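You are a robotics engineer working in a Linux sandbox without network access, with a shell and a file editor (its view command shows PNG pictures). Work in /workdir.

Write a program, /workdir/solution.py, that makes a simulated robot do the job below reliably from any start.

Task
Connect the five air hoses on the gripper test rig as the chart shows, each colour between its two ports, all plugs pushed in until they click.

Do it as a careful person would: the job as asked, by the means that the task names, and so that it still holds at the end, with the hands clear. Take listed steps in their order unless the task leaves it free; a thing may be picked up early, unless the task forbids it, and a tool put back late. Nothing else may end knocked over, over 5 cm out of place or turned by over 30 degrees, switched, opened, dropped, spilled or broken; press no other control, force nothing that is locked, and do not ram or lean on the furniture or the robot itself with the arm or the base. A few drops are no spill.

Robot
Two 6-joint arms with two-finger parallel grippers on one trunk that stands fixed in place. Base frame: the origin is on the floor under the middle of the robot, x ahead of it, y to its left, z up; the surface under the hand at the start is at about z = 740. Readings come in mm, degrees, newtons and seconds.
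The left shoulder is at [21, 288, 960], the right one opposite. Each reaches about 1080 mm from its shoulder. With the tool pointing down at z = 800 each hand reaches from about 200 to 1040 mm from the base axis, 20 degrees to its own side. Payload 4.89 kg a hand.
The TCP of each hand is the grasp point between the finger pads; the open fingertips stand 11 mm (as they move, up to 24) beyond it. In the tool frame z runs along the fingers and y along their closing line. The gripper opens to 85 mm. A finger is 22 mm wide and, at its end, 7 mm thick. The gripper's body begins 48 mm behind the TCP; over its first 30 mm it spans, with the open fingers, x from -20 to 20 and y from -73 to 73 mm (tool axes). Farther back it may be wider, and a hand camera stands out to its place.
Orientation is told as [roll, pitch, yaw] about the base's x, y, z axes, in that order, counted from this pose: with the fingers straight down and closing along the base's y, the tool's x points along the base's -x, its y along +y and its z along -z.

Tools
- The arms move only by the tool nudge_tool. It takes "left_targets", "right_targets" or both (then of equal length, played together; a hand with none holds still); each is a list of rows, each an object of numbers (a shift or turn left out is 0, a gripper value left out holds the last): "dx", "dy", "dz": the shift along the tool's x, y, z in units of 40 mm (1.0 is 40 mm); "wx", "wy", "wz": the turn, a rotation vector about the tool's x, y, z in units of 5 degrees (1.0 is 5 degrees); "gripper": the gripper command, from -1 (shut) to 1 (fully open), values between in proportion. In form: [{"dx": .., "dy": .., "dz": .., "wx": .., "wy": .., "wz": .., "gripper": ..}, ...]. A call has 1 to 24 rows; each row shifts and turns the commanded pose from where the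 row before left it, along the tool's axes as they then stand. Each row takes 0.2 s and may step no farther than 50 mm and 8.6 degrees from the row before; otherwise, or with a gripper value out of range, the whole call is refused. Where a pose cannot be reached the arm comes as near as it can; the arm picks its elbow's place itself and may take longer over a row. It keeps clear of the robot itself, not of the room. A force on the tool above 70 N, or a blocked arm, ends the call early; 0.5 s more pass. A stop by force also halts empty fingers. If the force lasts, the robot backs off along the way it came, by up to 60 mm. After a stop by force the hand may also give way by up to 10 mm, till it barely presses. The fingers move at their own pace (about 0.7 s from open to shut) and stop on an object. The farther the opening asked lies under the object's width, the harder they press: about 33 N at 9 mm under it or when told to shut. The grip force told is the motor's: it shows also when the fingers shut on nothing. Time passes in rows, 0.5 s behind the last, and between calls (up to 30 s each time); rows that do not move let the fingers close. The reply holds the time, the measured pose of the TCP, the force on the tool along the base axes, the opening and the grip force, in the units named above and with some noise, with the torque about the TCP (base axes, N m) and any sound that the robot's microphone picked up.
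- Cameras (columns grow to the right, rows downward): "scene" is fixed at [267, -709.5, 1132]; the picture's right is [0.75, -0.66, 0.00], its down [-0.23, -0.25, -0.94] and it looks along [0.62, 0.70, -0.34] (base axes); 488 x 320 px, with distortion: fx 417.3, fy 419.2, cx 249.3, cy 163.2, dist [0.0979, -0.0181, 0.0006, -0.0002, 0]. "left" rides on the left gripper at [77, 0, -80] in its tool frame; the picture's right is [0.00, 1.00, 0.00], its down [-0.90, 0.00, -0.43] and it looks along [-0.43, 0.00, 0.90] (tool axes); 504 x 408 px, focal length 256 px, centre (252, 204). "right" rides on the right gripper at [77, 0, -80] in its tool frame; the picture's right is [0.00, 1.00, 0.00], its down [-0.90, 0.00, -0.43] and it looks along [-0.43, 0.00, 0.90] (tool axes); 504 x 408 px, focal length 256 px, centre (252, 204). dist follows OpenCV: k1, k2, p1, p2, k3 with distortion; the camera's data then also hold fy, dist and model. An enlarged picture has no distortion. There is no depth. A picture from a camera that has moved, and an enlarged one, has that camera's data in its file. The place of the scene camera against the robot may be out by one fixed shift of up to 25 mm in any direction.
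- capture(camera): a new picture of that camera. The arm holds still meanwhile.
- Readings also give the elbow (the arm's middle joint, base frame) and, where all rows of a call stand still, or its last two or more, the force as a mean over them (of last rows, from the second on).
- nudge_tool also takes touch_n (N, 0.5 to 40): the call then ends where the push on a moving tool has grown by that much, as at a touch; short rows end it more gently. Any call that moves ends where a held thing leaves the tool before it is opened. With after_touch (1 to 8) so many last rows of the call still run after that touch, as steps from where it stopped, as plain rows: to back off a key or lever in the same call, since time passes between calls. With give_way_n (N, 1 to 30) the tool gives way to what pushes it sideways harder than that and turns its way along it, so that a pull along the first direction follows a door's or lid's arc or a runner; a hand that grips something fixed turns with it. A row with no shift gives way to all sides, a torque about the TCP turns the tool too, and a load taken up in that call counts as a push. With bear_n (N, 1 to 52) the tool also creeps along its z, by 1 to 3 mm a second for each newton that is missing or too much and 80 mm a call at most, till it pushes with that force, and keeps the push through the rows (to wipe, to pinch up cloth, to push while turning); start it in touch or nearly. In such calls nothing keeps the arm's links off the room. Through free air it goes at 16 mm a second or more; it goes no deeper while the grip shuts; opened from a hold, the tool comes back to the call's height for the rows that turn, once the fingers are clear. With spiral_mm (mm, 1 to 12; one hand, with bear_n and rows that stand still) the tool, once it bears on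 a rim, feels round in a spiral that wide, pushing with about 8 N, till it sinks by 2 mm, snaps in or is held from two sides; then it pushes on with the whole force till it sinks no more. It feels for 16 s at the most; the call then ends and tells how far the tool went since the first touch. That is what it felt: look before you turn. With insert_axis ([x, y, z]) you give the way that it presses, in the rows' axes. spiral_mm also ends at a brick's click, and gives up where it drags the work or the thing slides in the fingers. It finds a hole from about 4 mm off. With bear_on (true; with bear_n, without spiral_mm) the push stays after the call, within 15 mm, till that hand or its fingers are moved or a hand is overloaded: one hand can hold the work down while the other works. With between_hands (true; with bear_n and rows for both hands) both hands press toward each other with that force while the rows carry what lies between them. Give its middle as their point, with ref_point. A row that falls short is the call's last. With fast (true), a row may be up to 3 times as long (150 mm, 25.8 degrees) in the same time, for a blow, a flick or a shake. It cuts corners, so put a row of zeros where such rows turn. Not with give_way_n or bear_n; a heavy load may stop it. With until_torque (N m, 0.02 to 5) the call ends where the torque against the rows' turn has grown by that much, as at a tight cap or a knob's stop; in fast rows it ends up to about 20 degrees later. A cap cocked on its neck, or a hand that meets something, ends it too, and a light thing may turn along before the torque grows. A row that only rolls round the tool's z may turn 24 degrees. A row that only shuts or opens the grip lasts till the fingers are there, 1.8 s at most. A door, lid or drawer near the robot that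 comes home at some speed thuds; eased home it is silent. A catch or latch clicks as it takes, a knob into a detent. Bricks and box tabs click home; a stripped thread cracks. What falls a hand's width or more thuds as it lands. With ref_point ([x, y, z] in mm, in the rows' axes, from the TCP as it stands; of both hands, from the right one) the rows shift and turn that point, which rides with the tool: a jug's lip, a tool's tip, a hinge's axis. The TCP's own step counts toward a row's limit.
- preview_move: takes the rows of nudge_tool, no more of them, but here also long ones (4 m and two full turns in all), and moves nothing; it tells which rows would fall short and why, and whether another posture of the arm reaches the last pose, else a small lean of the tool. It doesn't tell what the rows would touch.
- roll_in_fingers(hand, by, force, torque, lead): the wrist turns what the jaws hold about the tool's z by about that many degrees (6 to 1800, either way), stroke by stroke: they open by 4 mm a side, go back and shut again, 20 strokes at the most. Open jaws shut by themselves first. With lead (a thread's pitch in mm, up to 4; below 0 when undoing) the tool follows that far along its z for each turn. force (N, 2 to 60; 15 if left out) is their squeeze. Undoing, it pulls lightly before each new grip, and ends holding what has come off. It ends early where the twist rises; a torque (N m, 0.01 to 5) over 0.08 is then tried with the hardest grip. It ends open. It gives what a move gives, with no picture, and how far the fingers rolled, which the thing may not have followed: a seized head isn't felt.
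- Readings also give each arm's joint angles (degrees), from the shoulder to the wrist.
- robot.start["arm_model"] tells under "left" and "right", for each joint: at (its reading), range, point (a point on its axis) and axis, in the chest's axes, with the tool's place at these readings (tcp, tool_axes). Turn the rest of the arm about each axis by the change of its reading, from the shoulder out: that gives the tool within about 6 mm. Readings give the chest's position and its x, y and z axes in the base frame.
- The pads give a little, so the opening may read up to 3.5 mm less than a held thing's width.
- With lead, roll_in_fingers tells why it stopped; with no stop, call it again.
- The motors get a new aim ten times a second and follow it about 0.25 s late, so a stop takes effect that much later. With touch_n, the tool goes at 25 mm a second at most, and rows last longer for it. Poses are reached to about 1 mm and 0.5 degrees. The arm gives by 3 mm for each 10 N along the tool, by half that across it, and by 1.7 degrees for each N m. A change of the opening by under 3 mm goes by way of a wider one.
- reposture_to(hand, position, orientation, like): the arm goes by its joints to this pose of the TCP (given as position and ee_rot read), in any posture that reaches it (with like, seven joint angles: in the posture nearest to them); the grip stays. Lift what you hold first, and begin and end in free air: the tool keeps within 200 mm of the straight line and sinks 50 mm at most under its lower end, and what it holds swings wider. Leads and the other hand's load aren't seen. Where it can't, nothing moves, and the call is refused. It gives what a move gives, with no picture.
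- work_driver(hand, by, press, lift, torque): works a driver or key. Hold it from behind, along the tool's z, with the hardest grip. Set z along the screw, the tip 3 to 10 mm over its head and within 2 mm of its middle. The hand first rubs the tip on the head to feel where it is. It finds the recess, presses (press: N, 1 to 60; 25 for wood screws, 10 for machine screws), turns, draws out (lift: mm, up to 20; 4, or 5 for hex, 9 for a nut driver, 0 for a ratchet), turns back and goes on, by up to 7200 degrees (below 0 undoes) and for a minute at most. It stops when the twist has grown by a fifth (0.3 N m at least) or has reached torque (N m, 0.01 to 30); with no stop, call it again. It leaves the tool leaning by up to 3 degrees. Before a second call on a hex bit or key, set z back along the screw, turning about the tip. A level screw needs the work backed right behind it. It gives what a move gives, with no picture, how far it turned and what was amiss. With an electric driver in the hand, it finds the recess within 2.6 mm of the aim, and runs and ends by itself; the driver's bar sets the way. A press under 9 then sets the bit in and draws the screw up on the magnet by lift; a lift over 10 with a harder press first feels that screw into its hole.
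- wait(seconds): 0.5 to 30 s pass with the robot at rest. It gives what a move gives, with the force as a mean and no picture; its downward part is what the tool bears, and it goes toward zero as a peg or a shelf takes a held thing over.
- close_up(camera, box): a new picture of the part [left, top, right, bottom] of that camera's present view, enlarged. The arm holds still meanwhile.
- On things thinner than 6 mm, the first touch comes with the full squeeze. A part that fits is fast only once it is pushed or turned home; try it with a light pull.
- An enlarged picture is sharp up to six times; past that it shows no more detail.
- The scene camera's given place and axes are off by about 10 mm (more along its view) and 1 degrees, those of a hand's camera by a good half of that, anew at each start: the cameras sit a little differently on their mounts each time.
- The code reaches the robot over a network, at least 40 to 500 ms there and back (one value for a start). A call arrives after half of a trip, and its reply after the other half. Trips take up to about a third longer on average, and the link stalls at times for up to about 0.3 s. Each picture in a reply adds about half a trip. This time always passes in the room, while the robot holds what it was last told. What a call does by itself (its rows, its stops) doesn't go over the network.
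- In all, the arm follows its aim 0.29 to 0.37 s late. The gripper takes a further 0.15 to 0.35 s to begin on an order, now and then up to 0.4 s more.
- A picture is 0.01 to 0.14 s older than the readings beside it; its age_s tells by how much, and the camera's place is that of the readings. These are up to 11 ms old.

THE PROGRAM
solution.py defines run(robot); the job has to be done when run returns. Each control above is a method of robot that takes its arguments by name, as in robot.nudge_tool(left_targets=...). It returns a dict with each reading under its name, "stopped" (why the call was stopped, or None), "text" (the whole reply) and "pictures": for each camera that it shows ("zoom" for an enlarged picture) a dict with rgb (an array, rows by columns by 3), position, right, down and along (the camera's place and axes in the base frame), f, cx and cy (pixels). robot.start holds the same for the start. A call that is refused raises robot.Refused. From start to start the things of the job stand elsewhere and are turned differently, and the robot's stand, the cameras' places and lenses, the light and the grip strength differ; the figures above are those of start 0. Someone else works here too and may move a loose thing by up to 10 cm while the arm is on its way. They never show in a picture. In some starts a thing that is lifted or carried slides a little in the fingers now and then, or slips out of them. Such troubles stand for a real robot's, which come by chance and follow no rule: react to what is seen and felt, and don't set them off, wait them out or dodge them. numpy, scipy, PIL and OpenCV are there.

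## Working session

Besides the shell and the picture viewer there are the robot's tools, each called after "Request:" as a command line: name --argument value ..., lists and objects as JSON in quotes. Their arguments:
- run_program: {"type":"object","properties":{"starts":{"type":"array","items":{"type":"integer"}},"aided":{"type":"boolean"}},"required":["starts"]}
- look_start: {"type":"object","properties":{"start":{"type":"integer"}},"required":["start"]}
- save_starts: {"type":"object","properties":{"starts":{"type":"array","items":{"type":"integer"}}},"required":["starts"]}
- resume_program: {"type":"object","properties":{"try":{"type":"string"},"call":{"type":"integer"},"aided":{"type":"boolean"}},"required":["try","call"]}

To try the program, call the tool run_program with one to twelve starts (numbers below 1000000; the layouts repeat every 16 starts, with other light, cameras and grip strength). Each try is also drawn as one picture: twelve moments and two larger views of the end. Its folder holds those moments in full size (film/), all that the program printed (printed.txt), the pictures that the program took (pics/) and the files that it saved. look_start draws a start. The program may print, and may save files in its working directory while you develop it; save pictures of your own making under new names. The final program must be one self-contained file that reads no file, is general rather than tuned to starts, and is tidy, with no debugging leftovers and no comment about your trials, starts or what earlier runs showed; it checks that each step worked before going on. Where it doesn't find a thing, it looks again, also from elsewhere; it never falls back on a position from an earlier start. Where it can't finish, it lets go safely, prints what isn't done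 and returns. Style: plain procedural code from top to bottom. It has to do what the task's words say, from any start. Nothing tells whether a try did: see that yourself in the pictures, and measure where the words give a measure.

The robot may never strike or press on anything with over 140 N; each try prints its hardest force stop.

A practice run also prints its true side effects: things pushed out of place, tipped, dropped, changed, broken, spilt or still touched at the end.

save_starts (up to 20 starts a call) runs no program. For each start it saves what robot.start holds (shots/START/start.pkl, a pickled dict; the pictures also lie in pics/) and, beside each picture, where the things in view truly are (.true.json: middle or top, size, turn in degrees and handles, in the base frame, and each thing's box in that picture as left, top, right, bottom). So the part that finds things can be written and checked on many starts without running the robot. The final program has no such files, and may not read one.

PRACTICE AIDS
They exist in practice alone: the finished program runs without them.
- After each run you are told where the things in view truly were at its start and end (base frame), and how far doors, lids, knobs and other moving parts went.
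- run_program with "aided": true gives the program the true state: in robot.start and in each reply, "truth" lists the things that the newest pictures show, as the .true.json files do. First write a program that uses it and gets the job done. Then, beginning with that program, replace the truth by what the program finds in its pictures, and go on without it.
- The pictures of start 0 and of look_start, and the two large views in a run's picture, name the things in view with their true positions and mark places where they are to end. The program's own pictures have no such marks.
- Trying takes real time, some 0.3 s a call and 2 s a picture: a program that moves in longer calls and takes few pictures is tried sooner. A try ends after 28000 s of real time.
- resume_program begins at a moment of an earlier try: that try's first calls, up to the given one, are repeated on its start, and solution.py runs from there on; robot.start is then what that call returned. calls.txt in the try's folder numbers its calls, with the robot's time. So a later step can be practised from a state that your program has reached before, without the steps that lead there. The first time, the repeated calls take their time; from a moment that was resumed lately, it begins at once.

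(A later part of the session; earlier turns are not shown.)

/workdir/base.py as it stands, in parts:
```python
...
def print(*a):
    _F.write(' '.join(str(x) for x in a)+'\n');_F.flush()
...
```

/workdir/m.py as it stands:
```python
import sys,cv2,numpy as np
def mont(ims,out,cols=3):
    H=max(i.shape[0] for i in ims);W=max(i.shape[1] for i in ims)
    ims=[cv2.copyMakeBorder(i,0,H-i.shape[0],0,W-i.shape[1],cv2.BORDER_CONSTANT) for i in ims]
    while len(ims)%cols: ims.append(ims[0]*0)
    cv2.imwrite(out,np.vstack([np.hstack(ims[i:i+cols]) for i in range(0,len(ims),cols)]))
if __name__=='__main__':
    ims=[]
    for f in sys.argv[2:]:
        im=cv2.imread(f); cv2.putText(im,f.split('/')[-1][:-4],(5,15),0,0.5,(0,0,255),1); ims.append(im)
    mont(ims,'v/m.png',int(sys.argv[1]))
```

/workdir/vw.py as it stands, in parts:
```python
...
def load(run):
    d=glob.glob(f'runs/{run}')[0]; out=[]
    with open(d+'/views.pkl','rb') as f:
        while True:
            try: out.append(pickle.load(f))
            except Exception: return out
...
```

```bash
cd /workdir && cat src/d_plug.py src/e_plan.py
```

```text
# ---------------------------------------------------------------- finding plugs

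def lathe(profile, count):
    angles = np.arange(count) * 2 * np.pi / count
    return np.array([[x, r * np.cos(a), r * np.sin(a)] for x, r in profile for a in angles])


BODY, METAL, HOSE = 1, 2, 3
PLUG_PARTS = (
    (METAL, 21.0, lathe([(HEX_HALF, STEM_RADIUS), (STEM_END - 1, STEM_RADIUS), (STEM_END, 2.0)], 10)),
    (BODY, 0.0, lathe([(0.3 - HEX_HALF, HEX_RADIUS), (HEX_HALF - 0.3, HEX_RADIUS)], 6)),
    (METAL, -18.0, lathe([(-HEX_HALF, 5.0), (-HEX_HALF - 2.5, 5.0), (CONE_END, 3.0)], 10)),
    (HOSE, -27.0, lathe([(CONE_END, HOSE_RADIUS), (CONE_END - 10, HOSE_RADIUS)], 8)),
)


def from_plug(plug, points):
    return plug[:3] + np.asarray(points, float) @ turn(*plug[3:]).T


def draw_plug(view, plug, margin=2):
    """Which part of a plug each pixel would show, and the window of the picture that holds them."""
    axes = turn(*plug[3:])
    camera_x = (view["place"] - plug[:3]) @ axes[:, 0]
    parts = sorted(PLUG_PARTS, key=lambda part: -abs(part[1] - camera_x))
    outlines = [project(view, plug[:3] + points @ axes.T) for _, _, points in parts]
    pixels, size = np.vstack(outlines), np.array(view["clear"].shape[::-1])
    low = np.clip(pixels.min(axis=0) - margin, 0, size - 1).astype(int)
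    high = np.clip(pixels.max(axis=0) + margin + 1, low + 1, size).astype(int)
    canvas = np.zeros((high - low)[::-1], np.uint8)
    for part, outline in zip(parts, outlines):
        fill_hull(canvas, outline - low, part[0])
    return canvas, np.s_[low[1]:high[1], low[0]:high[0]]


def plug_score(view, colour, plug):
    """How well a plug at this pose explains a picture, as a count of pixels."""
    if (colour, "gain") not in view:
        crossing = np.max([view[name] for name in CHART if name != colour], axis=0)
        coloured = (2 * view[colour] - 1 + 0.8 * crossing) * view["clear"]
        bare = (2 * view["metal"] - 1 + 0.8 * crossing) * view["clear"]
        view[colour, "gain"] = {BODY: coloured, METAL: 0.7 * bare, HOSE: 0.7 * coloured}
    canvas, window = draw_plug(view, plug)
    return sum(gain[window][canvas == part].sum() for part, gain in view[colour, "gain"].items())


def plug_likeness(view, colour, plug):
    """Near 1 where the hexagon is filled with the colour and its surroundings are not."""
    width = max(2, int(5 * view["f"] / np.linalg.norm(plug[:3] - view["place"])))
    canvas, window = draw_plug(view, plug, width)
    clear, seen = view["clear"][window] > 0, view[colour][window]
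    body = (canvas == BODY) & clear
    around = (cv2.dilate(canvas, np.ones((2 * width + 1,) * 2, np.uint8)) > 0) & (canvas == 0) & clear
    if body.sum() < 6 * width ** 2 or not around.any():
        return 0.0
    return seen[body].mean() - seen[around].mean()


def descend(cost, x, size, effort):
    simplex = np.vstack([x, x + size * np.eye(len(x))])
    options = {"initial_simplex": simplex, "maxfev": effort, "xatol": 0.04, "fatol": 3e-4}
    fit = minimize(cost, x, method="Nelder-Mead", options=options)
    return fit.x, fit.fun


def fit_plug(views, colour, start, freedoms, stiffness=0.0, effort=250):
    """Fit a plug to views, moving it along `freedoms` (rows of typical pose changes); gives pose and score."""
    freedoms = np.array(freedoms, float)
    areas = [500 * (view["f"] / np.linalg.norm(start[:3] - view["place"])) ** 2 for view in views]

    def cost(x):
        scores = [plug_score(view, colour, start + x @ freedoms) / area for view, area in zip(views, areas)]
        return np.sum(stiffness * x ** 2) - np.mean(scores)

    x = descend(cost, np.zeros(len(freedoms)), 1.0, effort)[0]
    x, least = descend(cost, x, -0.4, effort)
    return start + x @ freedoms, -least


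def fixed_boxes():
    """The rig and the plugs that are in it, as boxes in the rig's frame."""
    return RIG_BOXES + tuple(((-32, 0), (PORTS[port] - 10, PORTS[port] + 10), (-10, 10)) for port in state["seated"])


def off_rig(view):
    """The pixels that show neither the rig nor the fingers."""
    mask = view["clear"].copy()
    for box in fixed_boxes():
        fill_hull(mask, project(view, from_rig(view["hand"], corners(*(np.array(box) + [-2, 2])))), 0)
    return mask


def lying_plugs(view, colour):
    """Poses of the plugs of one colour that a view shows lying on the bench."""
    level = np.array([0, 0, bench_z(view["hand"]) + LYING_HEIGHT])
    mask = np.uint8(view[colour] * off_rig(view) > 0.5)
    thickness = cv2.distanceTransform(cv2.morphologyEx(mask, cv2.MORPH_CLOSE, np.ones((3, 3))), cv2.DIST_L2, 5)
    v, u = np.nonzero((thickness >= cv2.dilate(thickness, np.ones((7, 7)))) & (thickness > 2))
    spots = cast(view, np.c_[u, v], level)
    radii = thickness[v, u] * ((spots - view["place"]) @ view["axes"][:, 2]) / view["f"]
    plugs, tried = [], []
    for index in np.argsort(-radii):
        spot = spots[index]
        if not 4.5 < radii[index] < 13 or any(np.linalg.norm(spot - done) < 16 for done in tried):
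            continue
        tried.append(spot)
        if np.nansum(sample(view, view["mat"], spot + [40 * heading(a) for a in range(0, 360, 10)])) < 12:
            continue
        starts = [np.r_[spot, 0, 0, yaw] for yaw in range(-180, 180, 15)]
        start = max(starts, key=lambda pose: plug_score(view, colour, pose))
        freedoms = np.diag([4, 4, 0, 0, 0, 12])[[0, 1, 5]]
        fits = [fit_plug([view], colour, start + [0, 0, 0, 0, 0, flip], freedoms, effort=70) for flip in (0, 180)]
        plug, score = max(fits, key=lambda fit: fit[1])
        if score > 0.4 and plug_likeness(view, colour, plug) > 0.55:
            if all(np.linalg.norm(plug[:3] - found[:3]) > 12 for found in plugs):
                plugs.append(plug)
                tried.append(plug[:3])
    return plugs


def outline_score(view, plug, blur):
    """How well the outline of a plug at this pose runs along edges of the picture, from 0 to 1."""
    if ("slopes", blur) not in view:
        logs = np.log(cv2.GaussianBlur(view["rgb"].astype(np.float32), (0, 0), blur) + 10) * 0.3 * blur
        across, down = cv2.Sobel(logs, -1, 1, 0), cv2.Sobel(logs, -1, 0, 1)
        view["slopes", blur] = np.dstack([(across ** 2).mean(2), 2 * (across * down).mean(2), (down ** 2).mean(2)])
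    canvas, window = draw_plug(view, plug, 6)
    shapes = [(part, points) for part, _, points in PLUG_PARTS[:3]] + [(BODY, PLUG_PARTS[1][2][:6])]
    axes, total, length = turn(*plug[3:]), 0.0, 1.0
    for part, points in shapes:
        hull = cv2.convexHull(np.float32(project(view, plug[:3] + points @ axes.T)))[:, 0]
        sides = np.repeat(np.roll(hull, -1, axis=0) - hull, 5, axis=0)
        pixels = np.repeat(hull, 5, axis=0) + sides * np.tile(np.arange(0.1, 1, 0.2), len(hull))[:, None]
        lengths = np.linalg.norm(sides, axis=1)
        nu, nv = sides[:, 1] / lengths, -sides[:, 0] / lengths
        u, v = np.int32(np.round(pixels - 2 * np.c_[nu, nv]) - [window[1].start, window[0].start]).T
        shown = canvas[v.clip(0, len(canvas) - 1), u.clip(0, canvas.shape[1] - 1)] == part
        weights = lengths * shown * (lengths < 0.108 * view["f"])
        slopes = cv2.remap(view["slopes", blur], np.float32(pixels)[None], None, cv2.INTER_LINEAR)[0]
        edge = np.sqrt(np.abs((slopes * np.c_[nu * nu, nu * nv, nv * nv]).sum(axis=1)))
        total, length = total + weights @ (edge / (edge + 0.3)), length + weights.sum()
    return total / length


def held_plug(view, colour, pose):
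    """The pose of the plug between the fingers of a tool at `pose`, and how sure that is, from 0 to 1."""
    foreign = np.max([view[name] for name in TINTS if name != colour], axis=0)
    solid = 0.3 * (1 - view["mat"]) * (1 - foreign)
    body = 2 * view[colour] - 1 + foreign if colour == "black" else 0.7 * view[colour] + solid - view["mat"]
    metal = 0.5 * view["metal"] + solid - 0.6 * view["mat"] - 0.8 * view[colour] * (colour != "black")
    gains = {BODY: body, METAL: metal, HOSE: view[colour] - 0.5}
    view[colour, "gain"] = {part: gain * view["clear"] for part, gain in gains.items()}
    usual = np.r_[from_tool(pose, HOLD), 0, pose[4] - LEAN, pose[5]]
    ray, left = (usual[:3] - view["place"]) / np.linalg.norm(usual[:3] - view["place"]), heading(pose[5] + 90)
    freedoms = np.diag([0, 0, 0, 15, 5, 1.5])
    freedoms[:3, :3] = 2 * ray, 1.5 * np.cross(ray, left), 0.7 * left
    stiffness = np.array([0.02, 0, 0.001, 0, 0.001, 0.01])
    fits = []
    for roll in (-20, 0, 20):
        for free in (slice(1, 3), slice(0, 6)):
            plug = fit_plug([view], colour, usual + [0, 0, 0, roll, 0, 0], freedoms[free], stiffness[free])[0]
            for blur in (3.0, 1.5):
                steps = freedoms * np.array([[1, 0.2, 0.3, 0.3, 0.4, 0.4]]).T * blur / 3
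                x, cost = descend(lambda x: -outline_score(view, plug + x @ steps, blur), np.zeros(6), 1.0, 300)
                plug = plug + x @ steps
            fits.append((plug, -cost))
    return max(fits, key=lambda fit: fit[1])


def hose_layer(view, colour):
    return view["dark line" if colour == "black" else colour]


def hose_sightings(views, colour, points):
    """For each view: 1 where it shows a hose at points of the rig's frame, 0 on bare mat, between where hidden."""
    for view in views:
        if (colour, "hose") not in view:
            likely = np.maximum(hose_layer(view, colour) * off_rig(view), 0.3 * (1 - view["mat"]))
            view[colour, "hose"] = cv2.GaussianBlur(np.float32(likely), (0, 0), 0.8)
    return np.nan_to_num([sample(view, view[colour, "hose"], from_rig(view["hand"], points)) for view in views], nan=0.3)


def trace_hose(views, colour, plug, length=HOSE_LENGTH):
    """Follow a hose from one of its plugs by a beam search; gives points along it, all in the rig's frame."""
    floor = HOSE_RADIUS - PORT_HEIGHT
    bends = np.radians(corners((-25, -12, -5, 0, 5, 12, 25), (-12, 0, 12), (0,))[:, :2])
    paths = from_plug(plug, corners((CONE_END,), (-2, 0, 2), (0,)))[:, None]
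    aims, scores = np.radians([[plug[5] + 180, plug[4]]] * 3), np.zeros(3)
    for _ in range(int(length / HOSE_STEP)):
        parents = np.repeat(np.arange(len(paths)), len(bends))
        yaw, climb = (aims[:, None] + bends).reshape(-1, 2).T
        ahead = np.c_[np.cos(yaw) * np.cos(climb), np.sin(yaw) * np.cos(climb), np.sin(climb)]
        points = paths[parents, -1] + HOSE_STEP * ahead
        climb, points[:, 2] = climb * (points[:, 2] > floor), np.maximum(points[:, 2], floor)
        scores = (scores[:, None] - 2 * (bends ** 2).sum(axis=1)).ravel() - 0.003 * (points[:, 2] - floor)
        scores += hose_sightings(views, colour, points).mean(axis=0)
        order = np.argsort(-scores)
        cells = np.int64(np.round(np.c_[points / [1.5, 1.5, 3], yaw / 0.2, climb / 0.2])) @ 1000 ** np.arange(5)
        kept = order[np.sort(np.unique(cells[order], return_index=True)[1])[:600]]
        paths = np.concatenate([paths[parents[kept]], points[kept, None]], axis=1)
        aims, scores = np.c_[yaw, climb][kept], scores[kept]
    return paths[0]


# ---------------------------------------------------------------- planning

def open_ports(colour):
    return [port for port in CHART[colour] if port not in state["seated"]]


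def port_plug(port, standing_out=0.0):
    return np.array([-HEX_HALF - standing_out, PORTS[port], 0, 0, 0, 0])


def standing_out(colour, port):
    """How far the survey shows a plug to stand out of a port from its seat; None where there is no plug."""
    gaps = np.arange(-2.0, 17.0)
    likeness = np.array([[plug_likeness(view, colour, rig_pose(view["hand"], port_plug(port, gap)[:3])) for gap in gaps]
                         for view in state["views"]])
    return gaps[np.argmax(likeness.sum(axis=0))] if likeness.max() > 0.45 else None


def zoom_on(robot, points):
    """An enlarged picture of points of the rig's frame, from the surveying hand that is nearer to them."""
    view = min(state["views"][-2:], key=lambda view: np.linalg.norm(to_rig(view["hand"], view["place"]) - points[0]))
    return look(robot, view["hand"], box_around(view, from_rig(view["hand"], points)))


def seat_gap(robot, port):
    """How far an enlarged picture shows a plug to stand out of a port from its seat."""
    def cost(x, blur):
        plug = rig_pose(view["hand"], port_plug(port, x[0])[:3] + [0, x[1], 0], 10 * x[2], 0, 2 * x[3])
        return -outline_score(view, plug, blur)

    view = zoom_on(robot, from_plug(port_plug(port), corners((-35, 18), (-12, 12), (-10, 10))))
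    starts = sorted(itertools.product(range(-3, 14), (-1, 0, 1), (-2, 0, 2), (0,)), key=lambda x: cost(x, 3.0))
    fits = [descend(lambda x: cost(x, 1.5), np.array(start, float), 0.6, 150) for start in starts[:5]]
    return min(fits, key=lambda fit: fit[1])[0][0]


def free_plugs(colour):
    """The plugs of a colour that the survey shows lying on the bench, nearest to the robot first."""
    sightings = []
    for view in state["views"]:
        for plug in lying_plugs(view, colour):
            sightings.append((np.linalg.norm(project(view, plug[:3]) - view["centre"]), pose_in_rig(view["hand"], plug)))
    plugs = []
    for _, plug in sorted(sightings, key=lambda sighting: sighting[0]):
        if all(np.linalg.norm(plug[:3] - found[:3]) > 15 for found in plugs):
            plugs.append(plug)
    return sorted(plugs, key=lambda plug: plug[0])


def survey(robot, shifts=(0,)):
    """View the bench from above with both hands, and note the hoses and their free plugs in the rig's frame."""
    state.update(views=[], plugs={}, hoses={})
    for shift in shifts:
        for hand in sorted(SIDE, key=lambda hand: -shift * SIDE[hand]):
            if np.linalg.norm((survey_pose(hand, shift) - tool_pose(hand))[:3]) > 15:
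                move(robot, hand, survey_pose(hand, shift))
        state["views"] += [look(robot, hand, SURVEY_BOX) for hand in SIDE]
    for port, colour in list(state["seated"].items()):
        gap = standing_out(colour, port)
        if gap is None or gap > 8:
            del state["seated"][port]
    for colour in CHART:
        state["plugs"][colour] = free_plugs(colour) if open_ports(colour) else []
        ends = [port_plug(port) for port in CHART[colour] if port in state["seated"]] + state["plugs"][colour]
        if ends:
            state["hoses"][colour] = trace_hose(state["views"], colour, ends[0])


def centre_line(colour):
    """Points 1 mm apart along a hose and the hexagons of its free plugs."""
    hose = state["hoses"][colour]
    pieces = [np.linspace(a, b, int(HOSE_STEP), endpoint=False) for a, b in zip(hose[1:], hose[2:-1])]
    return np.vstack(pieces + [from_plug(plug, corners(range(-10, 11), (0,), (0,))) for plug in state["plugs"][colour]])


def covered_length(robot, colour):
    """How much of a hose lies under other loose hoses, from enlarged pictures of where they meet."""
    if colour not in state["hoses"]:
        return HOSE_LENGTH
    line, length = centre_line(colour), 0
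    for name in filter(open_ports, state["hoses"].keys() - {colour}):
        near = line[np.linalg.norm(line[:, None, :2] - centre_line(name)[:, :2], axis=2).min(axis=1) < 8]
        if len(near):
            zoom = zoom_on(robot, near)
            near = from_rig(zoom["hand"], near)
            own = sample(zoom, hose_layer(zoom, colour), near[:, None] + corners((-0.8, 0.8), (-0.8, 0.8), (0,)))
            length += np.sum((sample(zoom, hose_layer(zoom, name), near) > 0.5) & (own.max(axis=1) < 0.5))
    return length


def edge_room(spots):
    """How far spots are from the mat's edge and from things on it that are wider than a plug."""
    xs, ys = np.arange(-330, 150, 2), np.arange(-560, 460, 2)
    grid = corners(xs, ys, (HOSE_RADIUS - PORT_HEIGHT,)).reshape(len(xs), len(ys), 3)
    bare = np.any([sample(view, view["mat"], from_rig(view["hand"], grid)) > 0.5 for view in state["views"]], axis=0)
    bare = ~grown(~grown(cv2.medianBlur(np.uint8(bare), 5), 9), 9)
    rows, columns = np.searchsorted(xs[:-1], spots[..., 0]), np.searchsorted(ys[:-1], spots[..., 1])
    return 2 * cv2.distanceTransform(np.uint8(bare), cv2.DIST_L2, 5)[rows, columns]


def hose_room(colour, spots):
    """How far spots are from the hoses of other colours."""
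    lines = [np.empty((0, 3))] + [centre_line(name) for name in state["hoses"] if name != colour]
    return KDTree(np.vstack(lines)[:, :2]).query(spots[..., :2])[0]


def clear_spot(colour, wanted_y, side, allowed):
    """The best allowed spot in the lane for a plug that points to `side`, and what it leaves to be desired."""
    spots = corners(np.arange(LANE_X - 50, LANE_X + 55, 5), np.arange(-440, 341, 10), (0,))
    covered = spots[:, None] + corners((0,), side * np.arange(-70, 21, 10), (0,))
    costs = 130 * ramp(edge_room(covered).min(axis=1), 65, 0) + 40 * ramp(hose_room(colour, covered).min(axis=1), 40, 0)
    costs += 0.3 * np.abs(spots[:, 0] - LANE_X) + 0.12 * np.abs(spots[:, 1] - wanted_y)
    return next(((spots[i], costs[i]) for i in np.argsort(costs) if allowed(spots[i])), (None, np.inf))


def holding_pose(hand, point, yaw=0.0):
    """The tool pose that brings a plug, held as usual, to a point of the rig's frame."""
    pose = rig_pose(hand, point, 0, LEAN, yaw)
    return shifted(pose, -tool_axes(pose) @ HOLD)


def reaches_port(hand, port):
    return spare_reach(hand, holding_pose(hand, [-10, PORTS[port], CARRY_Z])) > 10


def hanging_pose(hand, plug):
    """The tool pose to which a lying plug is lifted so that its hose hangs free."""
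    top = plug[:3] - 110 * heading(plug[5])
    return holding_pose(hand, [np.clip(top[0], CHECK_X, -30), top[1], 345], plug[5])


def laying_poses(hand, landing, side):
    """Poses that let a hanging hose's free plug down on a spot and lay the hose from there along the rig."""
    yaw = -side * np.degrees(np.arccos((CHECK_X - landing[0]) / 300))
    steps = ((70, 345), (75, 252), (300, CARRY_Z + 10))
    return [holding_pose(hand, landing + ahead * heading(yaw) + [0, 0, up], yaw) for ahead, up in steps]


def far_side(colour, port):
    """The side of a port on which the hose's other port lies: 1 for the left, -1 for the right."""
    return np.sign(sum(PORTS[name] - PORTS[port] for name in CHART[colour]))


def plan_landing(hand, colour, ports):
    """The cost, the first port, the spot for the free plug and its side, for a loose hose in one hand.

    The free plug is to lie beyond the second port, so that the hose ends as a plain bow.
    The port is None where the hose has to be laid down and taken anew.
    """
    def reachable(spot):
        return spare_reach(hand, laying_poses(hand, spot, side)[0]) > 5

    plans = []
    for port in ports:
        side = far_side(colour, port)
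        spot, cost = clear_spot(colour, PORTS[port] + 280 * side, side,
                                lambda spot: side * (spot[1] - PORTS[port]) > 150 and reachable(spot))
        plans.append((cost, port, spot, side))
    side = SIDE[hand]
    spot, cost = clear_spot(colour, PORT_Y.mean() + 165 * side, side, reachable)
    plans.append((cost + 70, None, spot, side))
    return min(plans, key=lambda plan: plan[0])


def lies_ready(colour, plug, port):
    """Whether a loose hose already lies along the rig as it would be laid for this plug and port."""
    side = far_side(colour, port)
    return abs(wrap(plug[5] + 90 * side)) < 60 and any(
        end[0] < -110 and abs(wrap(end[5] - 90 * side)) < 30 and side * (end[1] - PORTS[port]) > 150
        for end in state["plugs"][colour])


def clear_of_rig(hand, pose, width):
    """Whether gripper and camera keep off the rig and its plugs at a pose."""
    half, tip = width / 2, finger_length(width)
    depths = np.linspace(tip, -80, 22)
    sizes = zip(np.interp(depths, (-80, -66, tip - 38), (38, 20, 11)),
                np.interp(depths, (-66, tip - 51, tip), (65, half + 31, half + 8)), depths)
    points = [corners((-x, 0, x), np.linspace(-y, y, 9), (z,)) for x, y, z in sizes]
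    points.append(corners((55, 75, 95), (-25, 0, 25), (-72,)))
    points = to_rig(hand, from_tool(pose, np.vstack(points)))
    boxes = np.array(fixed_boxes(), float)[:, None]
    return not ((points > boxes[..., 0] - 2) & (points < boxes[..., 1] + 2)).all(axis=2).any()


def winds_hose(colour, pose, flip, steps=None):
    """Whether the wrist, from a grasp so many steps along a hose that is fast at one end, would wind it up."""
    if len(open_ports(colour)) == 2:
        return False
    side = -far_side(colour, open_ports(colour)[0])
    back = -np.diff(state["hoses"][colour][:steps], axis=0)
    to_turn = 180 + side * np.degrees(np.unwrap(np.arctan2(back[:, 1], back[:, 0])))[-1]
    return abs(side * pose[5] + flip - np.clip(to_turn, 30, 220)) > 180


def plan_grasp(hand, colour, plug):
    """The tool pose that takes a lying plug, and how awkward it is; 100 or more is unfit for plugging in."""
    ways = [(0, LEAN, 0)] + [(roll, LEAN / 2, 0) for roll in (0, 5, -5, 10, -10)]
    for roll, lean, flip in ways + [(0, LEAN, 180), (18, 0, 0), (-18, 0, 0)]:
        pitch = np.clip(plug[4] * np.cos(np.radians(flip)), -25, 20) + lean
        pose = unwound(hand, np.r_[from_plug(plug, [-2.5, 0, 0]), roll, pitch, plug[5] + flip])
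        pose = unwound(hand, shifted(pose, -18.6 * tool_axes(pose)[:, 2]))
        if abs(wrap(pose[5] - plug[5] - flip)) > 20 or winds_hose(colour, pose, flip):
            continue
        if spare_reach(hand, shifted(pose, [0, 0, 60])) > 15 and clear_of_rig(hand, pose, READY):
            return pose, 3 * abs(roll) + flip
    return None, np.inf


def failures_at(point):
    return sum(np.linalg.norm(point - spot) < 12 for spot in state["failed"])


def usable_ports(hand, colour, awkwardness):
    return [port for port in open_ports(colour) if awkwardness < 100 and reaches_port(hand, port)]


def choose_plug(colour):
    """The hand and the plug with which to go on, or None."""
    options = []
    for plug, hand in itertools.product(state["plugs"][colour], SIDE):
        pose, cost = plan_grasp(hand, colour, rig_pose(hand, plug[:3], *plug[3:]))
        if pose is None or failures_at(plug[:3]) >= 2:
            continue
        ports = usable_ports(hand, colour, cost)
        cost += 40 * (ramp(spare_reach(hand, pose), 220, 0) + ramp(hose_room(colour, plug), 25, 5) + failures_at(plug[:3]))
        if len(open_ports(colour)) == 1:
            cost += 70 * (not ports)
        elif not any(lies_ready(colour, plug, port) for port in ports):
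            cost += 20 + plan_landing(hand, colour, ports)[0]
            cost += 150 * ramp(spare_reach(hand, hanging_pose(hand, plug)), 15, -85)
        options.append((cost, hand, plug))
    return min(options, key=lambda option: option[0])[1:] if options else None


def plan_hose_grasp(colour):
    """Where to take a hose whose plugs cannot be taken: hand, tool pose, length to the plug, flip, far end."""
    hose = state["hoses"][colour]
    edge, others = edge_room(hose), hose_room(colour, hose)
    seen = (hose_sightings(state["views"], colour, hose) > 0.5).sum(axis=0) >= 2
    options = []
    for i in range(3, len(hose) - 3):
        if not seen[i - 1:i + 2].all() or edge[i] < 18:
            continue
        for way in (1, -1)[:len(open_ports(colour))]:
            along = hose[i + 2 * way] - hose[i - 2 * way]
            tail = HOSE_STEP * (len(hose) - 1 - i if way == 1 else i) - CONE_END
            cost = tail + 150 * ramp(others[i], 26, 6) + 3 * abs(along[2]) + 60 * failures_at(hose[i])
            for hand, flip in itertools.product(SIDE, (0, 180)):
                pose = rig_pose(hand, hose[i], 0, 0, np.degrees(np.arctan2(along[1], along[0])) + flip)
                pose[2] = max(pose[2] - 12, bench_z(hand)) + finger_length(READY)
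                pose = unwound(hand, pose)
                spare = spare_reach(hand, shifted(pose, [0, 0, 100]))
                if spare > 15 and clear_of_rig(hand, pose, READY) and not winds_hose(colour, pose, flip, i + 2):
                    far_end = hose[0 if way == 1 else -1]
                    options.append((cost + flip / 9 + 40 * ramp(spare, 220, 0), hand, pose, tail, flip, far_end, hose[i]))
    return min(options, key=lambda option: option[0])[1:] if options else None
```

```bash
cd /workdir && cat src/f_act.py src/g_run.py src/z_debug.py; cat mk.sh vw.py
```

```text
# ---------------------------------------------------------------- handling plugs

def still_holds(hand):
    return opening(hand) > state["held_width"] - 5


def carry(robot, hand, *poses, step=28):
    """Take the held plug smoothly through poses; tells whether it got there."""
    return all(move(robot, hand, within_reach(hand, pose), step=step, eased=True) and still_holds(hand) for pose in poses)


def at_height(hand, height):
    """The present pose, at a height over the bench."""
    pose = tool_pose(hand)
    return shifted(pose, [0, 0, bench_z(hand) + height - pose[2]])


def lower(robot, hand):
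    """Set what the hand holds down on the bench right under it."""
    if opening(hand) < LOOSE and still_holds(hand) and clear_of_rig(hand, at_height(hand, 24), READY):
        slide(robot, hand, (at_height(hand, 25) - tool_pose(hand))[:3], 5, touch_n=5)


def let_go(robot, hand):
    """Open the fingers a little and draw them up and out."""
    set_grip(robot, hand, max(LOOSE, opening(hand)))
    if tool_pose(hand)[2] < bench_z(hand) + 150:
        move(robot, hand, within_reach(hand, shifted(at_height(hand, 170), [-8, 0, 0])), step=20)
    move(robot, hand, survey_pose(hand), grip=WIDE)


def look_closely(robot, hand, colour, plug):
    """Find a lying plug again from straight above and from behind, which also tells how high it lies."""
    views = []
    for ahead, up in ((85, 150), (0, 70)):
        pose = plan_grasp(hand, colour, plug)[0]
        if pose is None:
            return None
        move(robot, hand, within_reach(hand, shifted(pose, ahead * heading(pose[5]) + [0, 0, up])), grip=60)
        views.append(look(robot, hand, (84, 0, 420, 272) if ahead else HOVER_BOX))
        found = [seen for seen in lying_plugs(views[-1], colour) if np.linalg.norm(seen[:3] - plug[:3]) < 130]
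        plug = min(found, key=lambda seen: np.linalg.norm(seen[:3] - plug[:3]), default=plug)
    if not found:
        return None
    freedoms = np.diag([3, 3, 4, 0, 8, 6])[[0, 1, 2, 4, 5]]
    raised = fit_plug(views, colour, plug, freedoms, np.array([0, 0, 0.002, 0.01, 0]))[0]
    return raised if raised[2] > plug[2] + 4 else plug


def grip_at(robot, hand, pose, width, ready=READY, sink=2.0):
    """Lower the open fingers to a pose, or to a light touch just under it, and shut them to a width."""
    move(robot, hand, shifted(pose, [0, 0, 24]), grip=ready, step=15)
    settle(robot, hand, pose[:3] + [0, 0, 24], 1.0)
    slide(robot, hand, pose[:3] - [0, 0, sink] - tool_pose(hand)[:3], 3, touch_n=6)
    if tool_pose(hand)[2] > pose[2] + 8:
        return False
    set_grip(robot, hand, width)
    state["held_width"] = opening(hand)
    return 2 * width <= opening(hand) < 24


def pick_plug(robot, hand, colour, plug):
    """Take a lying plug by its hexagon; gives where it lay and the grasp's awkwardness, or None."""
    plug = look_closely(robot, hand, colour, rig_pose(hand, plug[:3], *plug[3:]))
    if plug is None:
        return None
    pose, awkwardness = plan_grasp(hand, colour, plug)
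    if pose is None or not grip_at(robot, hand, pose, SHUT):
        return None
    return pose_in_rig(hand, plug), awkwardness


def hang_and_lay(robot, hand, plug, landing, side):
    """Lift a hose by the held plug until it hangs free and still, and lay it along the front of the rig."""
    lifted = np.r_[hanging_pose(hand, plug)[:5], tool_pose(hand)[5]]
    above, touching, laid = laying_poses(hand, landing, side)
    if not (carry(robot, hand, at_height(hand, 130), lifted, step=20) and carry(robot, hand, above, step=14)):
        return False
    robot.wait(seconds=SWING_TIME)
    return carry(robot, hand, touching, step=12) and carry(robot, hand, laid, step=22)


def put_down(robot, hand, colour, mate, side, span, flip=0, tail=0.0):
    """Lay a plug on clear mat, pointing to `side`, with the hand at most `span` from the hose's other end.

    `flip` is the tool's yaw against the plug's, and `tail` how far beyond the fingers the plug is.
    """
    def pose_over(spot):
        return holding_pose(hand, spot - back + [0, 0, CARRY_Z + 10 + min(tail, 30)], 95 * side + flip)

    def allowed(spot):
        return np.linalg.norm(spot - back - mate) < span and spare_reach(hand, pose_over(spot)) > 15

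    back = tail * heading(95 * side)
    spot = clear_spot(colour, mate[1] + min(span + tail, 310) * side, side, allowed)[0]
    if spot is not None:
        carry(robot, hand, pose_over(spot))
    lower(robot, hand)


def aim_plug(robot, hand, colour, port):
    """Look how the plug sits in the fingers; gives the tool pose that sets its tip in a port's mouth, or None."""
    if not carry(robot, hand, holding_pose(hand, [CHECK_X, PORTS[port], CARRY_Z])):
        return None
    pose = tool_pose(hand)
    plug, sureness = held_plug(look(robot, hand, HOLD_BOX), colour, pose)
    tip = (from_plug(plug, [STEM_END, 0, 0]) - pose[:3]) @ tool_axes(pose)
    droop = plug[4] - (pose[4] - LEAN)
    mouth = rig_pose(hand, [0, PORTS[port], 0], 0, LEAN - droop * (abs(droop) > 3), 0)
    mouth = shifted(mouth, -tool_axes(mouth) @ tip)
    finger_x = to_rig(hand, from_tool(mouth, [-11, 0, 24]))[0]
    fit = sureness > 0.36 and -13 < droop < 28 and finger_x < HEX_HALF - STEM_END
    return mouth if fit and spare_reach(hand, mouth) > 20 else None


def depth_in(hand, mouth):
    return (tool_pose(hand) - mouth)[:3] @ heading(mouth[5])


def enter_port(robot, hand, mouth):
    """Bring the held plug's tip into the port, feeling for the hole where it meets the rim."""
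    inward = heading(mouth[5])
    before = shifted(mouth, -6 * inward)
    if not carry(robot, hand, shifted(before, [0, 0, CARRY_Z])) or not move(robot, hand, before, step=8):
        return False
    settle(robot, hand, before[:3], 0.7)
    slide(robot, hand, 12 * inward, 2, touch_n=7)
    if depth_in(hand, mouth) < 4 and still_holds(hand):
        axis = (inward @ tool_axes(tool_pose(hand))).tolist()
        play(robot, hand, [{"dx": 0.0}] * 3, bear_n=18, spiral_mm=4, insert_axis=axis)
    return depth_in(hand, mouth) >= 4 and still_holds(hand)


def push_home(robot, hand, mouth):
    """Push the held plug on until it clicks; tells whether it is right in."""
    inward, home = heading(mouth[5]), STEM_END - HEX_HALF
    for push in (17, 25, 34):
        if not state["clicked"] and still_holds(hand) and depth_in(hand, mouth) < home + 3:
            slide(robot, hand, (home + 8 + 0.4 * push - depth_in(hand, mouth)) * inward, 2, touch_n=push)
    return state["clicked"] or (still_holds(hand) and depth_in(hand, mouth) > home - 1)


def plug_in(robot, hand, colour, port):
    for _ in range(3):
        mouth = aim_plug(robot, hand, colour, port)
        if mouth is None:
            break
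        state["clicked"] = False
        if enter_port(robot, hand, mouth) and push_home(robot, hand, mouth):
            state["seated"][port] = colour
            return True
        back = shifted(mouth, -15 * heading(mouth[5]))
        if not still_holds(hand) or not move(robot, hand, back, step=4, touch_n=25):
            break
    return False


def push_again(robot, colour, port):
    """Take hold of a plug that sticks in its port and push it home."""
    hand = max(SIDE, key=lambda hand: spare_reach(hand, holding_pose(hand, port_plug(port)[:3])))
    pose = holding_pose(hand, port_plug(port, seat_gap(robot, port))[:3])
    mouth = holding_pose(hand, [-STEM_END, PORTS[port], 0])
    state["repushed"].append(port)
    state["clicked"] = False
    park(robot, other(hand))
    move(robot, hand, within_reach(hand, shifted(pose, [-10, 0, 90])), grip=LOOSE)
    if grip_at(robot, hand, pose, SHUT, LOOSE, 0.0) and push_home(robot, hand, mouth):
        state["seated"][port] = colour
    let_go(robot, hand)
    return port in state["seated"]


def fetch_by_hose(robot, colour):
    """Draw a plug that cannot be taken where it is onto clear mat, by its hose."""
    plan = plan_hose_grasp(colour) if colour in state["hoses"] else None
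    if plan is None:
        return
    hand, pose, tail, flip, far_end, point = plan
    state["failed"].append(point)
    ports = open_ports(colour)
    if len(ports) == 1:
        side, span = np.sign(PORTS[ports[0]] - far_end[1]), 0.9 * (HOSE_LENGTH - CONE_END - tail)
    else:
        side, span = (-1 if far_end[1] > 0 else 1), 350
    park(robot, other(hand))
    move(robot, hand, within_reach(hand, shifted(pose, [0, 0, 150])), grip=READY)
    if grip_at(robot, hand, pose, 0):
        slack = 20 * (far_end - point) / np.linalg.norm(far_end - point)
        if carry(robot, hand, shifted(at_height(hand, 110), slack)):
            put_down(robot, hand, colour, far_end, side, span, flip, tail)
    let_go(robot, hand)


def connect_plug(robot, colour, hand, plug):
    """Take a free plug of a hose and bring it to its port, or else to a better place."""
    park(robot, other(hand))
    picked = pick_plug(robot, hand, colour, plug)
    if picked is None:
        state["failed"].append(plug[:3])
        let_go(robot, hand)
        return False
    taken, awkwardness = picked
    ports = usable_ports(hand, colour, awkwardness)
    if len(open_ports(colour)) == 2:
        unmoved = np.linalg.norm(taken[:3] - plug[:3]) < 15
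        handy = [port for port in ports if unmoved and lies_ready(colour, taken, port)]
        port, mate, side = plan_landing(hand, colour, handy or ports)[1:]
        if port in handy:
            ready = carry(robot, hand, at_height(hand, 100))
        else:
            ready = hang_and_lay(robot, hand, taken, mate, side)
        side, span = -side, 310
    else:
        port, mate = next(iter(ports), None), state["hoses"][colour][0]
        side, span = -far_side(colour, open_ports(colour)[0]), 250
        ready = carry(robot, hand, at_height(hand, 100))
    done = ready and port is not None and plug_in(robot, hand, colour, port)
    if not done and still_holds(hand):
        put_down(robot, hand, colour, mate, side, span, 180 * (awkwardness >= 180))
    let_go(robot, hand)
    return done


# ---------------------------------------------------------------- the job

def next_hose(robot, setbacks):
    """A hose that is half connected, else one that lies under no other; troublesome ones wait their turn."""
    ranks = {colour: (setbacks[colour] // 6, len(open_ports(colour))) for colour in filter(open_ports, CHART)}
    covers = {}
    for colour in ranks:
        if ranks[colour] == min(ranks.values()):
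            covers[colour] = covered_length(robot, colour) if len(open_ports(colour)) == 2 else 0
            if covers[colour] == 0:
                break
    return min(covers, key=covers.get, default=None)


def advance(robot, colour):
    """Do the next step for a hose; tells whether one more plug is in."""
    for port in open_ports(colour):
        if standing_out(colour, port) is not None and state["repushed"].count(port) < 3:
            return push_again(robot, colour, port)
    choice = choose_plug(colour)
    if choice is None:
        survey(robot, (110, -110, 0))
        choice = choose_plug(colour)
    if choice is None:
        fetch_by_hose(robot, colour)
        return False
    return connect_plug(robot, colour, *choice)


def check_seats(robot):
    """Look closely at every plug that is in; one that stands out counts as open again."""
    for port in list(state["seated"]):
        if seat_gap(robot, port) > (4.0 if port in state["repushed"] else 2.0):
            del state["seated"][port]


def connect_hoses(robot):
    setbacks = dict.fromkeys(CHART, 0)
    for _ in range(30):
        survey(robot)
        if len(state["seated"]) == len(PORTS):
            check_seats(robot)
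        colour = next_hose(robot, setbacks)
        if colour is None or setbacks[colour] >= 12:
            break
        if not advance(robot, colour):
            setbacks[colour] += 1


def run(robot):
    begin(robot)
    if all(find_rig(robot, hand) for hand in SIDE):
        try:
            connect_hoses(robot)
        except robot.Refused as refusal:
            print(f"A move was refused: {refusal}")
            for hand in sorted(SIDE, key=opening):
                lower(robot, hand)
                let_go(robot, hand)
    for colour in CHART:
        for port in open_ports(colour):
            print(f"Not done: the {colour} hose is not in {port}.")




import pickle as _pk, time as _tm, copy as _cp, inspect as _ins
_F=open('out.txt','w'); _T0=_tm.time(); _N=[0]
np.set_printoptions(suppress=True,precision=1,linewidth=200)
def _s(x):
    if isinstance(x,(float,np.floating)): return f'{x:.2f}'
    if isinstance(x,dict): return '{}' if len(x)>6 else str(x)
    if isinstance(x,(list,tuple)): return '('+' '.join(_s(y) for y in x)+')'
    return ' '.join(str(x).split())
def log(*a):
    _F.write(f"[{state['readings']['t']:.0f}/{_N[0]}/v{len(_V)}] "+' '.join(_s(x) for x in a)+'\n');_F.flush()
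_V=[];_TR=[None]
_mv=make_view
def make_view(picture,hand,pose,width):
    v=_mv(picture,hand,pose,width)
    tag=[f.function for f in _ins.stack()[2:5] if f.function[0]!='<'][0]
    _V.append(0)
    st=_cp.deepcopy({k:x for k,x in state.items() if k not in('views','readings','hoses')})
    with open('views.pkl','ab') as f: _pk.dump(dict(picture=picture,hand=hand,pose=pose,width=width,tag=tag,state=st,truth=_TR[0],call=_N[0]),f)
    return v
class _R:
    def __init__(s,r): s.r=r; s.start=r.start; s.Refused=r.Refused
    def __str__(s): return ''
    def __getattr__(s,k):
        def f(**kw):
            r=getattr(s.r,k)(**kw); _N[0]+=1
            if 'truth' in r: _TR[0]=r['truth']
            if k=='nudge_tool':
                h='left' if 'left_targets' in kw else 'right'
                ex=[l[:170] for l in r['text'].split('\n') if not l.startswith(('left_','right_','chest','t:','left j','right j')) and 'as much as was asked' not in l]
                if ex: log('   !',ex,np.array(r[h+'_position']),np.array(r[h+'_ee_rot']))
                if len(kw)>1 and state['rig'].get(h) is not None: log('     .',{a:round(float(b)) for a,b in kw.items() if a[-2:]=='_n'},to_rig(h,r[h+'_position']),np.array(r[h+'_wrist_force']),'stop' if r['stopped'] else '')
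            return r
        return f
def _trace(name):
    g=globals()[name]
    def f(*a,**k):
        r=g(*a,**k); h=[x for x in a if isinstance(x,str) and x in SIDE]
        log(name,*[x for x in a if not isinstance(x,(dict,_R)) and not callable(x)],'->',r,*(['op',opening(h[0])] if h else [])); return r
    globals()[name]=f
for _n in 'find_rig covered_length choose_plug seat_gap look_closely pick_plug hang_and_lay put_down held_plug aim_plug enter_port push_home advance fetch_by_hose plan_hose_grasp push_again'.split():
    if _n in globals(): _trace(_n)
_run=run
def run(robot):
    try:
        robot=_R(robot); _run(robot)
    except Exception:
        import traceback; _F.write(traceback.format_exc()); print('CRASH',traceback.format_exc()[-200:])
    finally: log('END real',_tm.time()-_T0,'cpu',_tm.process_time())
cat src/[a-g]_*.py > lib.py; cat lib.py $1 src/z_debug.py > solution.py; python -c "import lib"
import pickle,sys,glob,numpy as np,cv2
import lib
from lib import *
from m import mont
np.set_printoptions(suppress=True,precision=1,linewidth=200)
def load(run):
    d=glob.glob(f'runs/{run}')[0]; out=[]
    with open(d+'/views.pkl','rb') as f:
        while True:
            try: out.append(pickle.load(f))
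            except Exception: return out
def mk(e):
    import copy
    state.clear(); state.update(copy.deepcopy(e['state']))
    return make_view(e['picture'],e['hand'],e['pose'],e['width'])
def bgr(v,t=''):
    im=np.ascontiguousarray(v['rgb'][...,::-1]).copy(); cv2.putText(im,str(t),(4,16),0,.55,(0,0,255),2); return im
COL=dict(yellow=(0,255,255),green=(0,255,0),blue=(255,0,0),red=(0,0,255),black=(255,0,255),metal=(160,160,160),mat=(0,50,0))
def layers(v):
    return np.uint8(np.clip(sum(v[k][...,None]*np.array(c) for k,c in COL.items())*(0.4+0.6*v['clear'][...,None]),0,255))
def outline(im,v,p,col=(255,255,255)):
    c,w=draw_plug(v,p); e=cv2.morphologyEx(c,cv2.MORPH_GRADIENT,np.ones((2,2)))>0; im[w][e]=col
if __name__=='__main__':
    L=load(sys.argv[1])
    if len(sys.argv)==2: print([(i,e['tag'],e['call']) for i,e in enumerate(L)]); sys.exit()
    ims=[]
    for a in sys.argv[2:]:
        v=mk(L[int(a.rstrip('L'))]); ims.append(layers(v) if a.endswith('L') else bgr(v,a))
    mont(ims,'v/m.png',min(3,len(ims)))
```

```bash
cd /workdir && python vw.py 023_start231 && python vw.py 023_start231 0 0L 1 2 3 4; cat runs/023_start231/out.txt
```

```text
[(0, 'find_rig', 3), (1, 'find_rig', 5), (2, 'find_rig', 7), (3, 'find_rig', 9), (4, 'find_rig', 11)]
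[14/11/v5] find_rig left -> False op 85.00
[14/11/v5] END real 18.51 cpu 0.86
```

View /workdir/v/m.png

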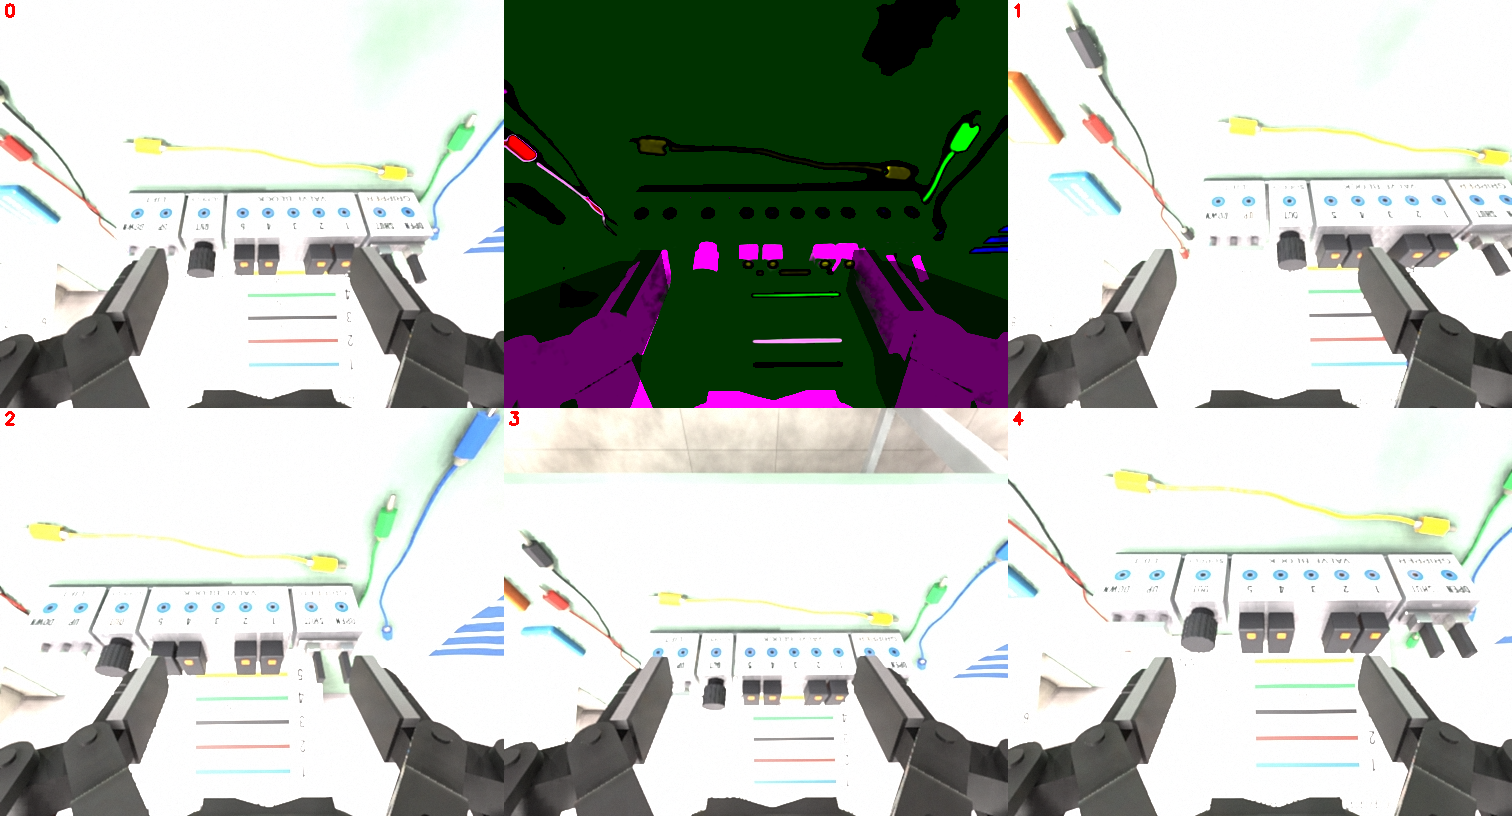

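```bash
cd /workdir && cat ex.py; python ex.py; ls shots | wc -l
```

```text
from vw import *
import os
class R: pass
rows=[]
for s in sorted(map(int,os.listdir('shots'))):
    r=R(); r.start=pickle.load(open(f'shots/{s}/start.pkl','rb')); begin(r)
    for h in SIDE:
        v=make_view(r.start['pictures'][h],h,tool_pose(h),opening(h))
        m=(v['mat']>0)&(v['clear']>0); m=~grown(~m,4)
        if m.sum()<500: print('few',s,h,m.sum()); continue
        rgb=v['rgb'].astype(np.float32); med=np.median(rgb[m],axis=0)
        nz=(rgb-cv2.GaussianBlur(rgb,(0,0),1.5))[m].std()/med[1]*100
        g=np.log(rgb[...,1]+10); e=lambda s:np.percentile(np.hypot(cv2.Sobel(s,-1,1,0),cv2.Sobel(s,-1,0,1)),99.5)
        rows.append((s,h,med[1],*state['mat'][h],nz,e(g)/e(cv2.GaussianBlur(g,(0,0),2)),np.linalg.norm(state['mat'][h]),v['f'],*r.start['chest position']))
A=np.array([r[2:] for r in rows])
for k,n in enumerate('light rg bg noise sharp sat f cx cy cz'.split()):
    o=np.argsort(A[:,k]); f=lambda i:f'{rows[i][0]}{rows[i][1][0]}:{A[i,k]:.2f}'
    print(n,*map(f,o[:5]),'|',f'{np.median(A[:,k]):.2f}','|',*map(f,o[-5:]))
light 256r:104.00 242l:106.00 249l:108.00 257r:112.00 213r:113.00 | 146.50 | 262l:190.00 276r:193.00 258l:201.00 254l:204.00 231l:255.00
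rg 245r:-0.26 7r:-0.25 285l:-0.24 265l:-0.22 206r:-0.22 | -0.14 | 214r:-0.07 240r:-0.07 298l:-0.07 205l:-0.05 231l:-0.00
bg 205l:-0.21 295r:-0.19 214l:-0.18 214r:-0.18 227l:-0.18 | -0.11 | 280l:-0.03 285l:-0.02 7r:-0.02 265l:-0.01 231l:-0.00
noise 5l:0.49 233l:0.55 205l:0.56 248l:0.56 247l:0.58 | 1.45 | 262r:3.29 242r:3.33 231r:3.37 274r:3.85 296r:4.00
sharp 273r:1.77 229r:1.81 247l:1.81 211r:1.81 234l:1.83 | 2.35 | 15r:3.32 274l:3.37 8l:3.43 263l:3.79 4r:4.22
sat 231l:0.00 298l:0.13 263l:0.13 242l:0.14 263r:0.14 | 0.18 | 265l:0.22 206r:0.22 285l:0.25 7r:0.25 245r:0.26
f 0l:255.50 0r:255.50 1l:255.50 1r:255.50 2l:255.50 | 255.50 | 297r:255.50 298l:255.50 298r:255.50 299l:255.50 299r:255.50
cx 297l:-0.30 297r:-0.30 8r:-0.20 8l:-0.20 224l:-0.20 | 0.00 | 267l:0.20 271l:0.20 271r:0.20 280r:0.20 280l:0.20
cy 3l:-0.20 3r:-0.20 4r:-0.20 4l:-0.20 200r:-0.20 | 0.00 | 240r:0.20 293l:0.20 293r:0.20 0r:0.30 0l:0.30
cz 210r:959.70 210l:959.70 0l:959.80 0r:959.80 10l:959.80 | 960.00 | 206r:960.20 257l:960.20 257r:960.20 220r:960.30 220l:960.30
116
```

```bash
cd /workdir && cat > t10.py <<'E'
import pickle,sys,numpy as np,cv2
from m import mont
ims=[]
for s in sys.argv[1:]:
    st=pickle.load(open(f'shots/{s}/start.pkl','rb'))
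    for h in ('left','right','scene'):
        im=np.ascontiguousarray(np.asarray(st['pictures'][h]['rgb'])[...,::-1]); im=cv2.resize(im,(504,408)); cv2.putText(im,s+h,(4,16),0,.55,(0,0,255),2); ims.append(im)
    print(s,st['left_position'],st['right_position'],[k for k in st['pictures']['left']])
mont(ims,'v/m.png',3)
E
python t10.py 231 254 258
```

```text
231 [586.2, 199.8, 1050.3] [507.2, -238.2, 1054.7] ['position', 'right', 'down', 'along', 'f', 'cx', 'cy', 'age_s', 'rgb']
254 [637.1, 183.0, 1061.5] [684.5, -400.0, 1048.5] ['position', 'right', 'down', 'along', 'f', 'cx', 'cy', 'age_s', 'rgb']
258 [525.9, 194.2, 1103.0] [585.0, -387.9, 1052.0] ['position', 'right', 'down', 'along', 'f', 'cx', 'cy', 'age_s', 'rgb']
```

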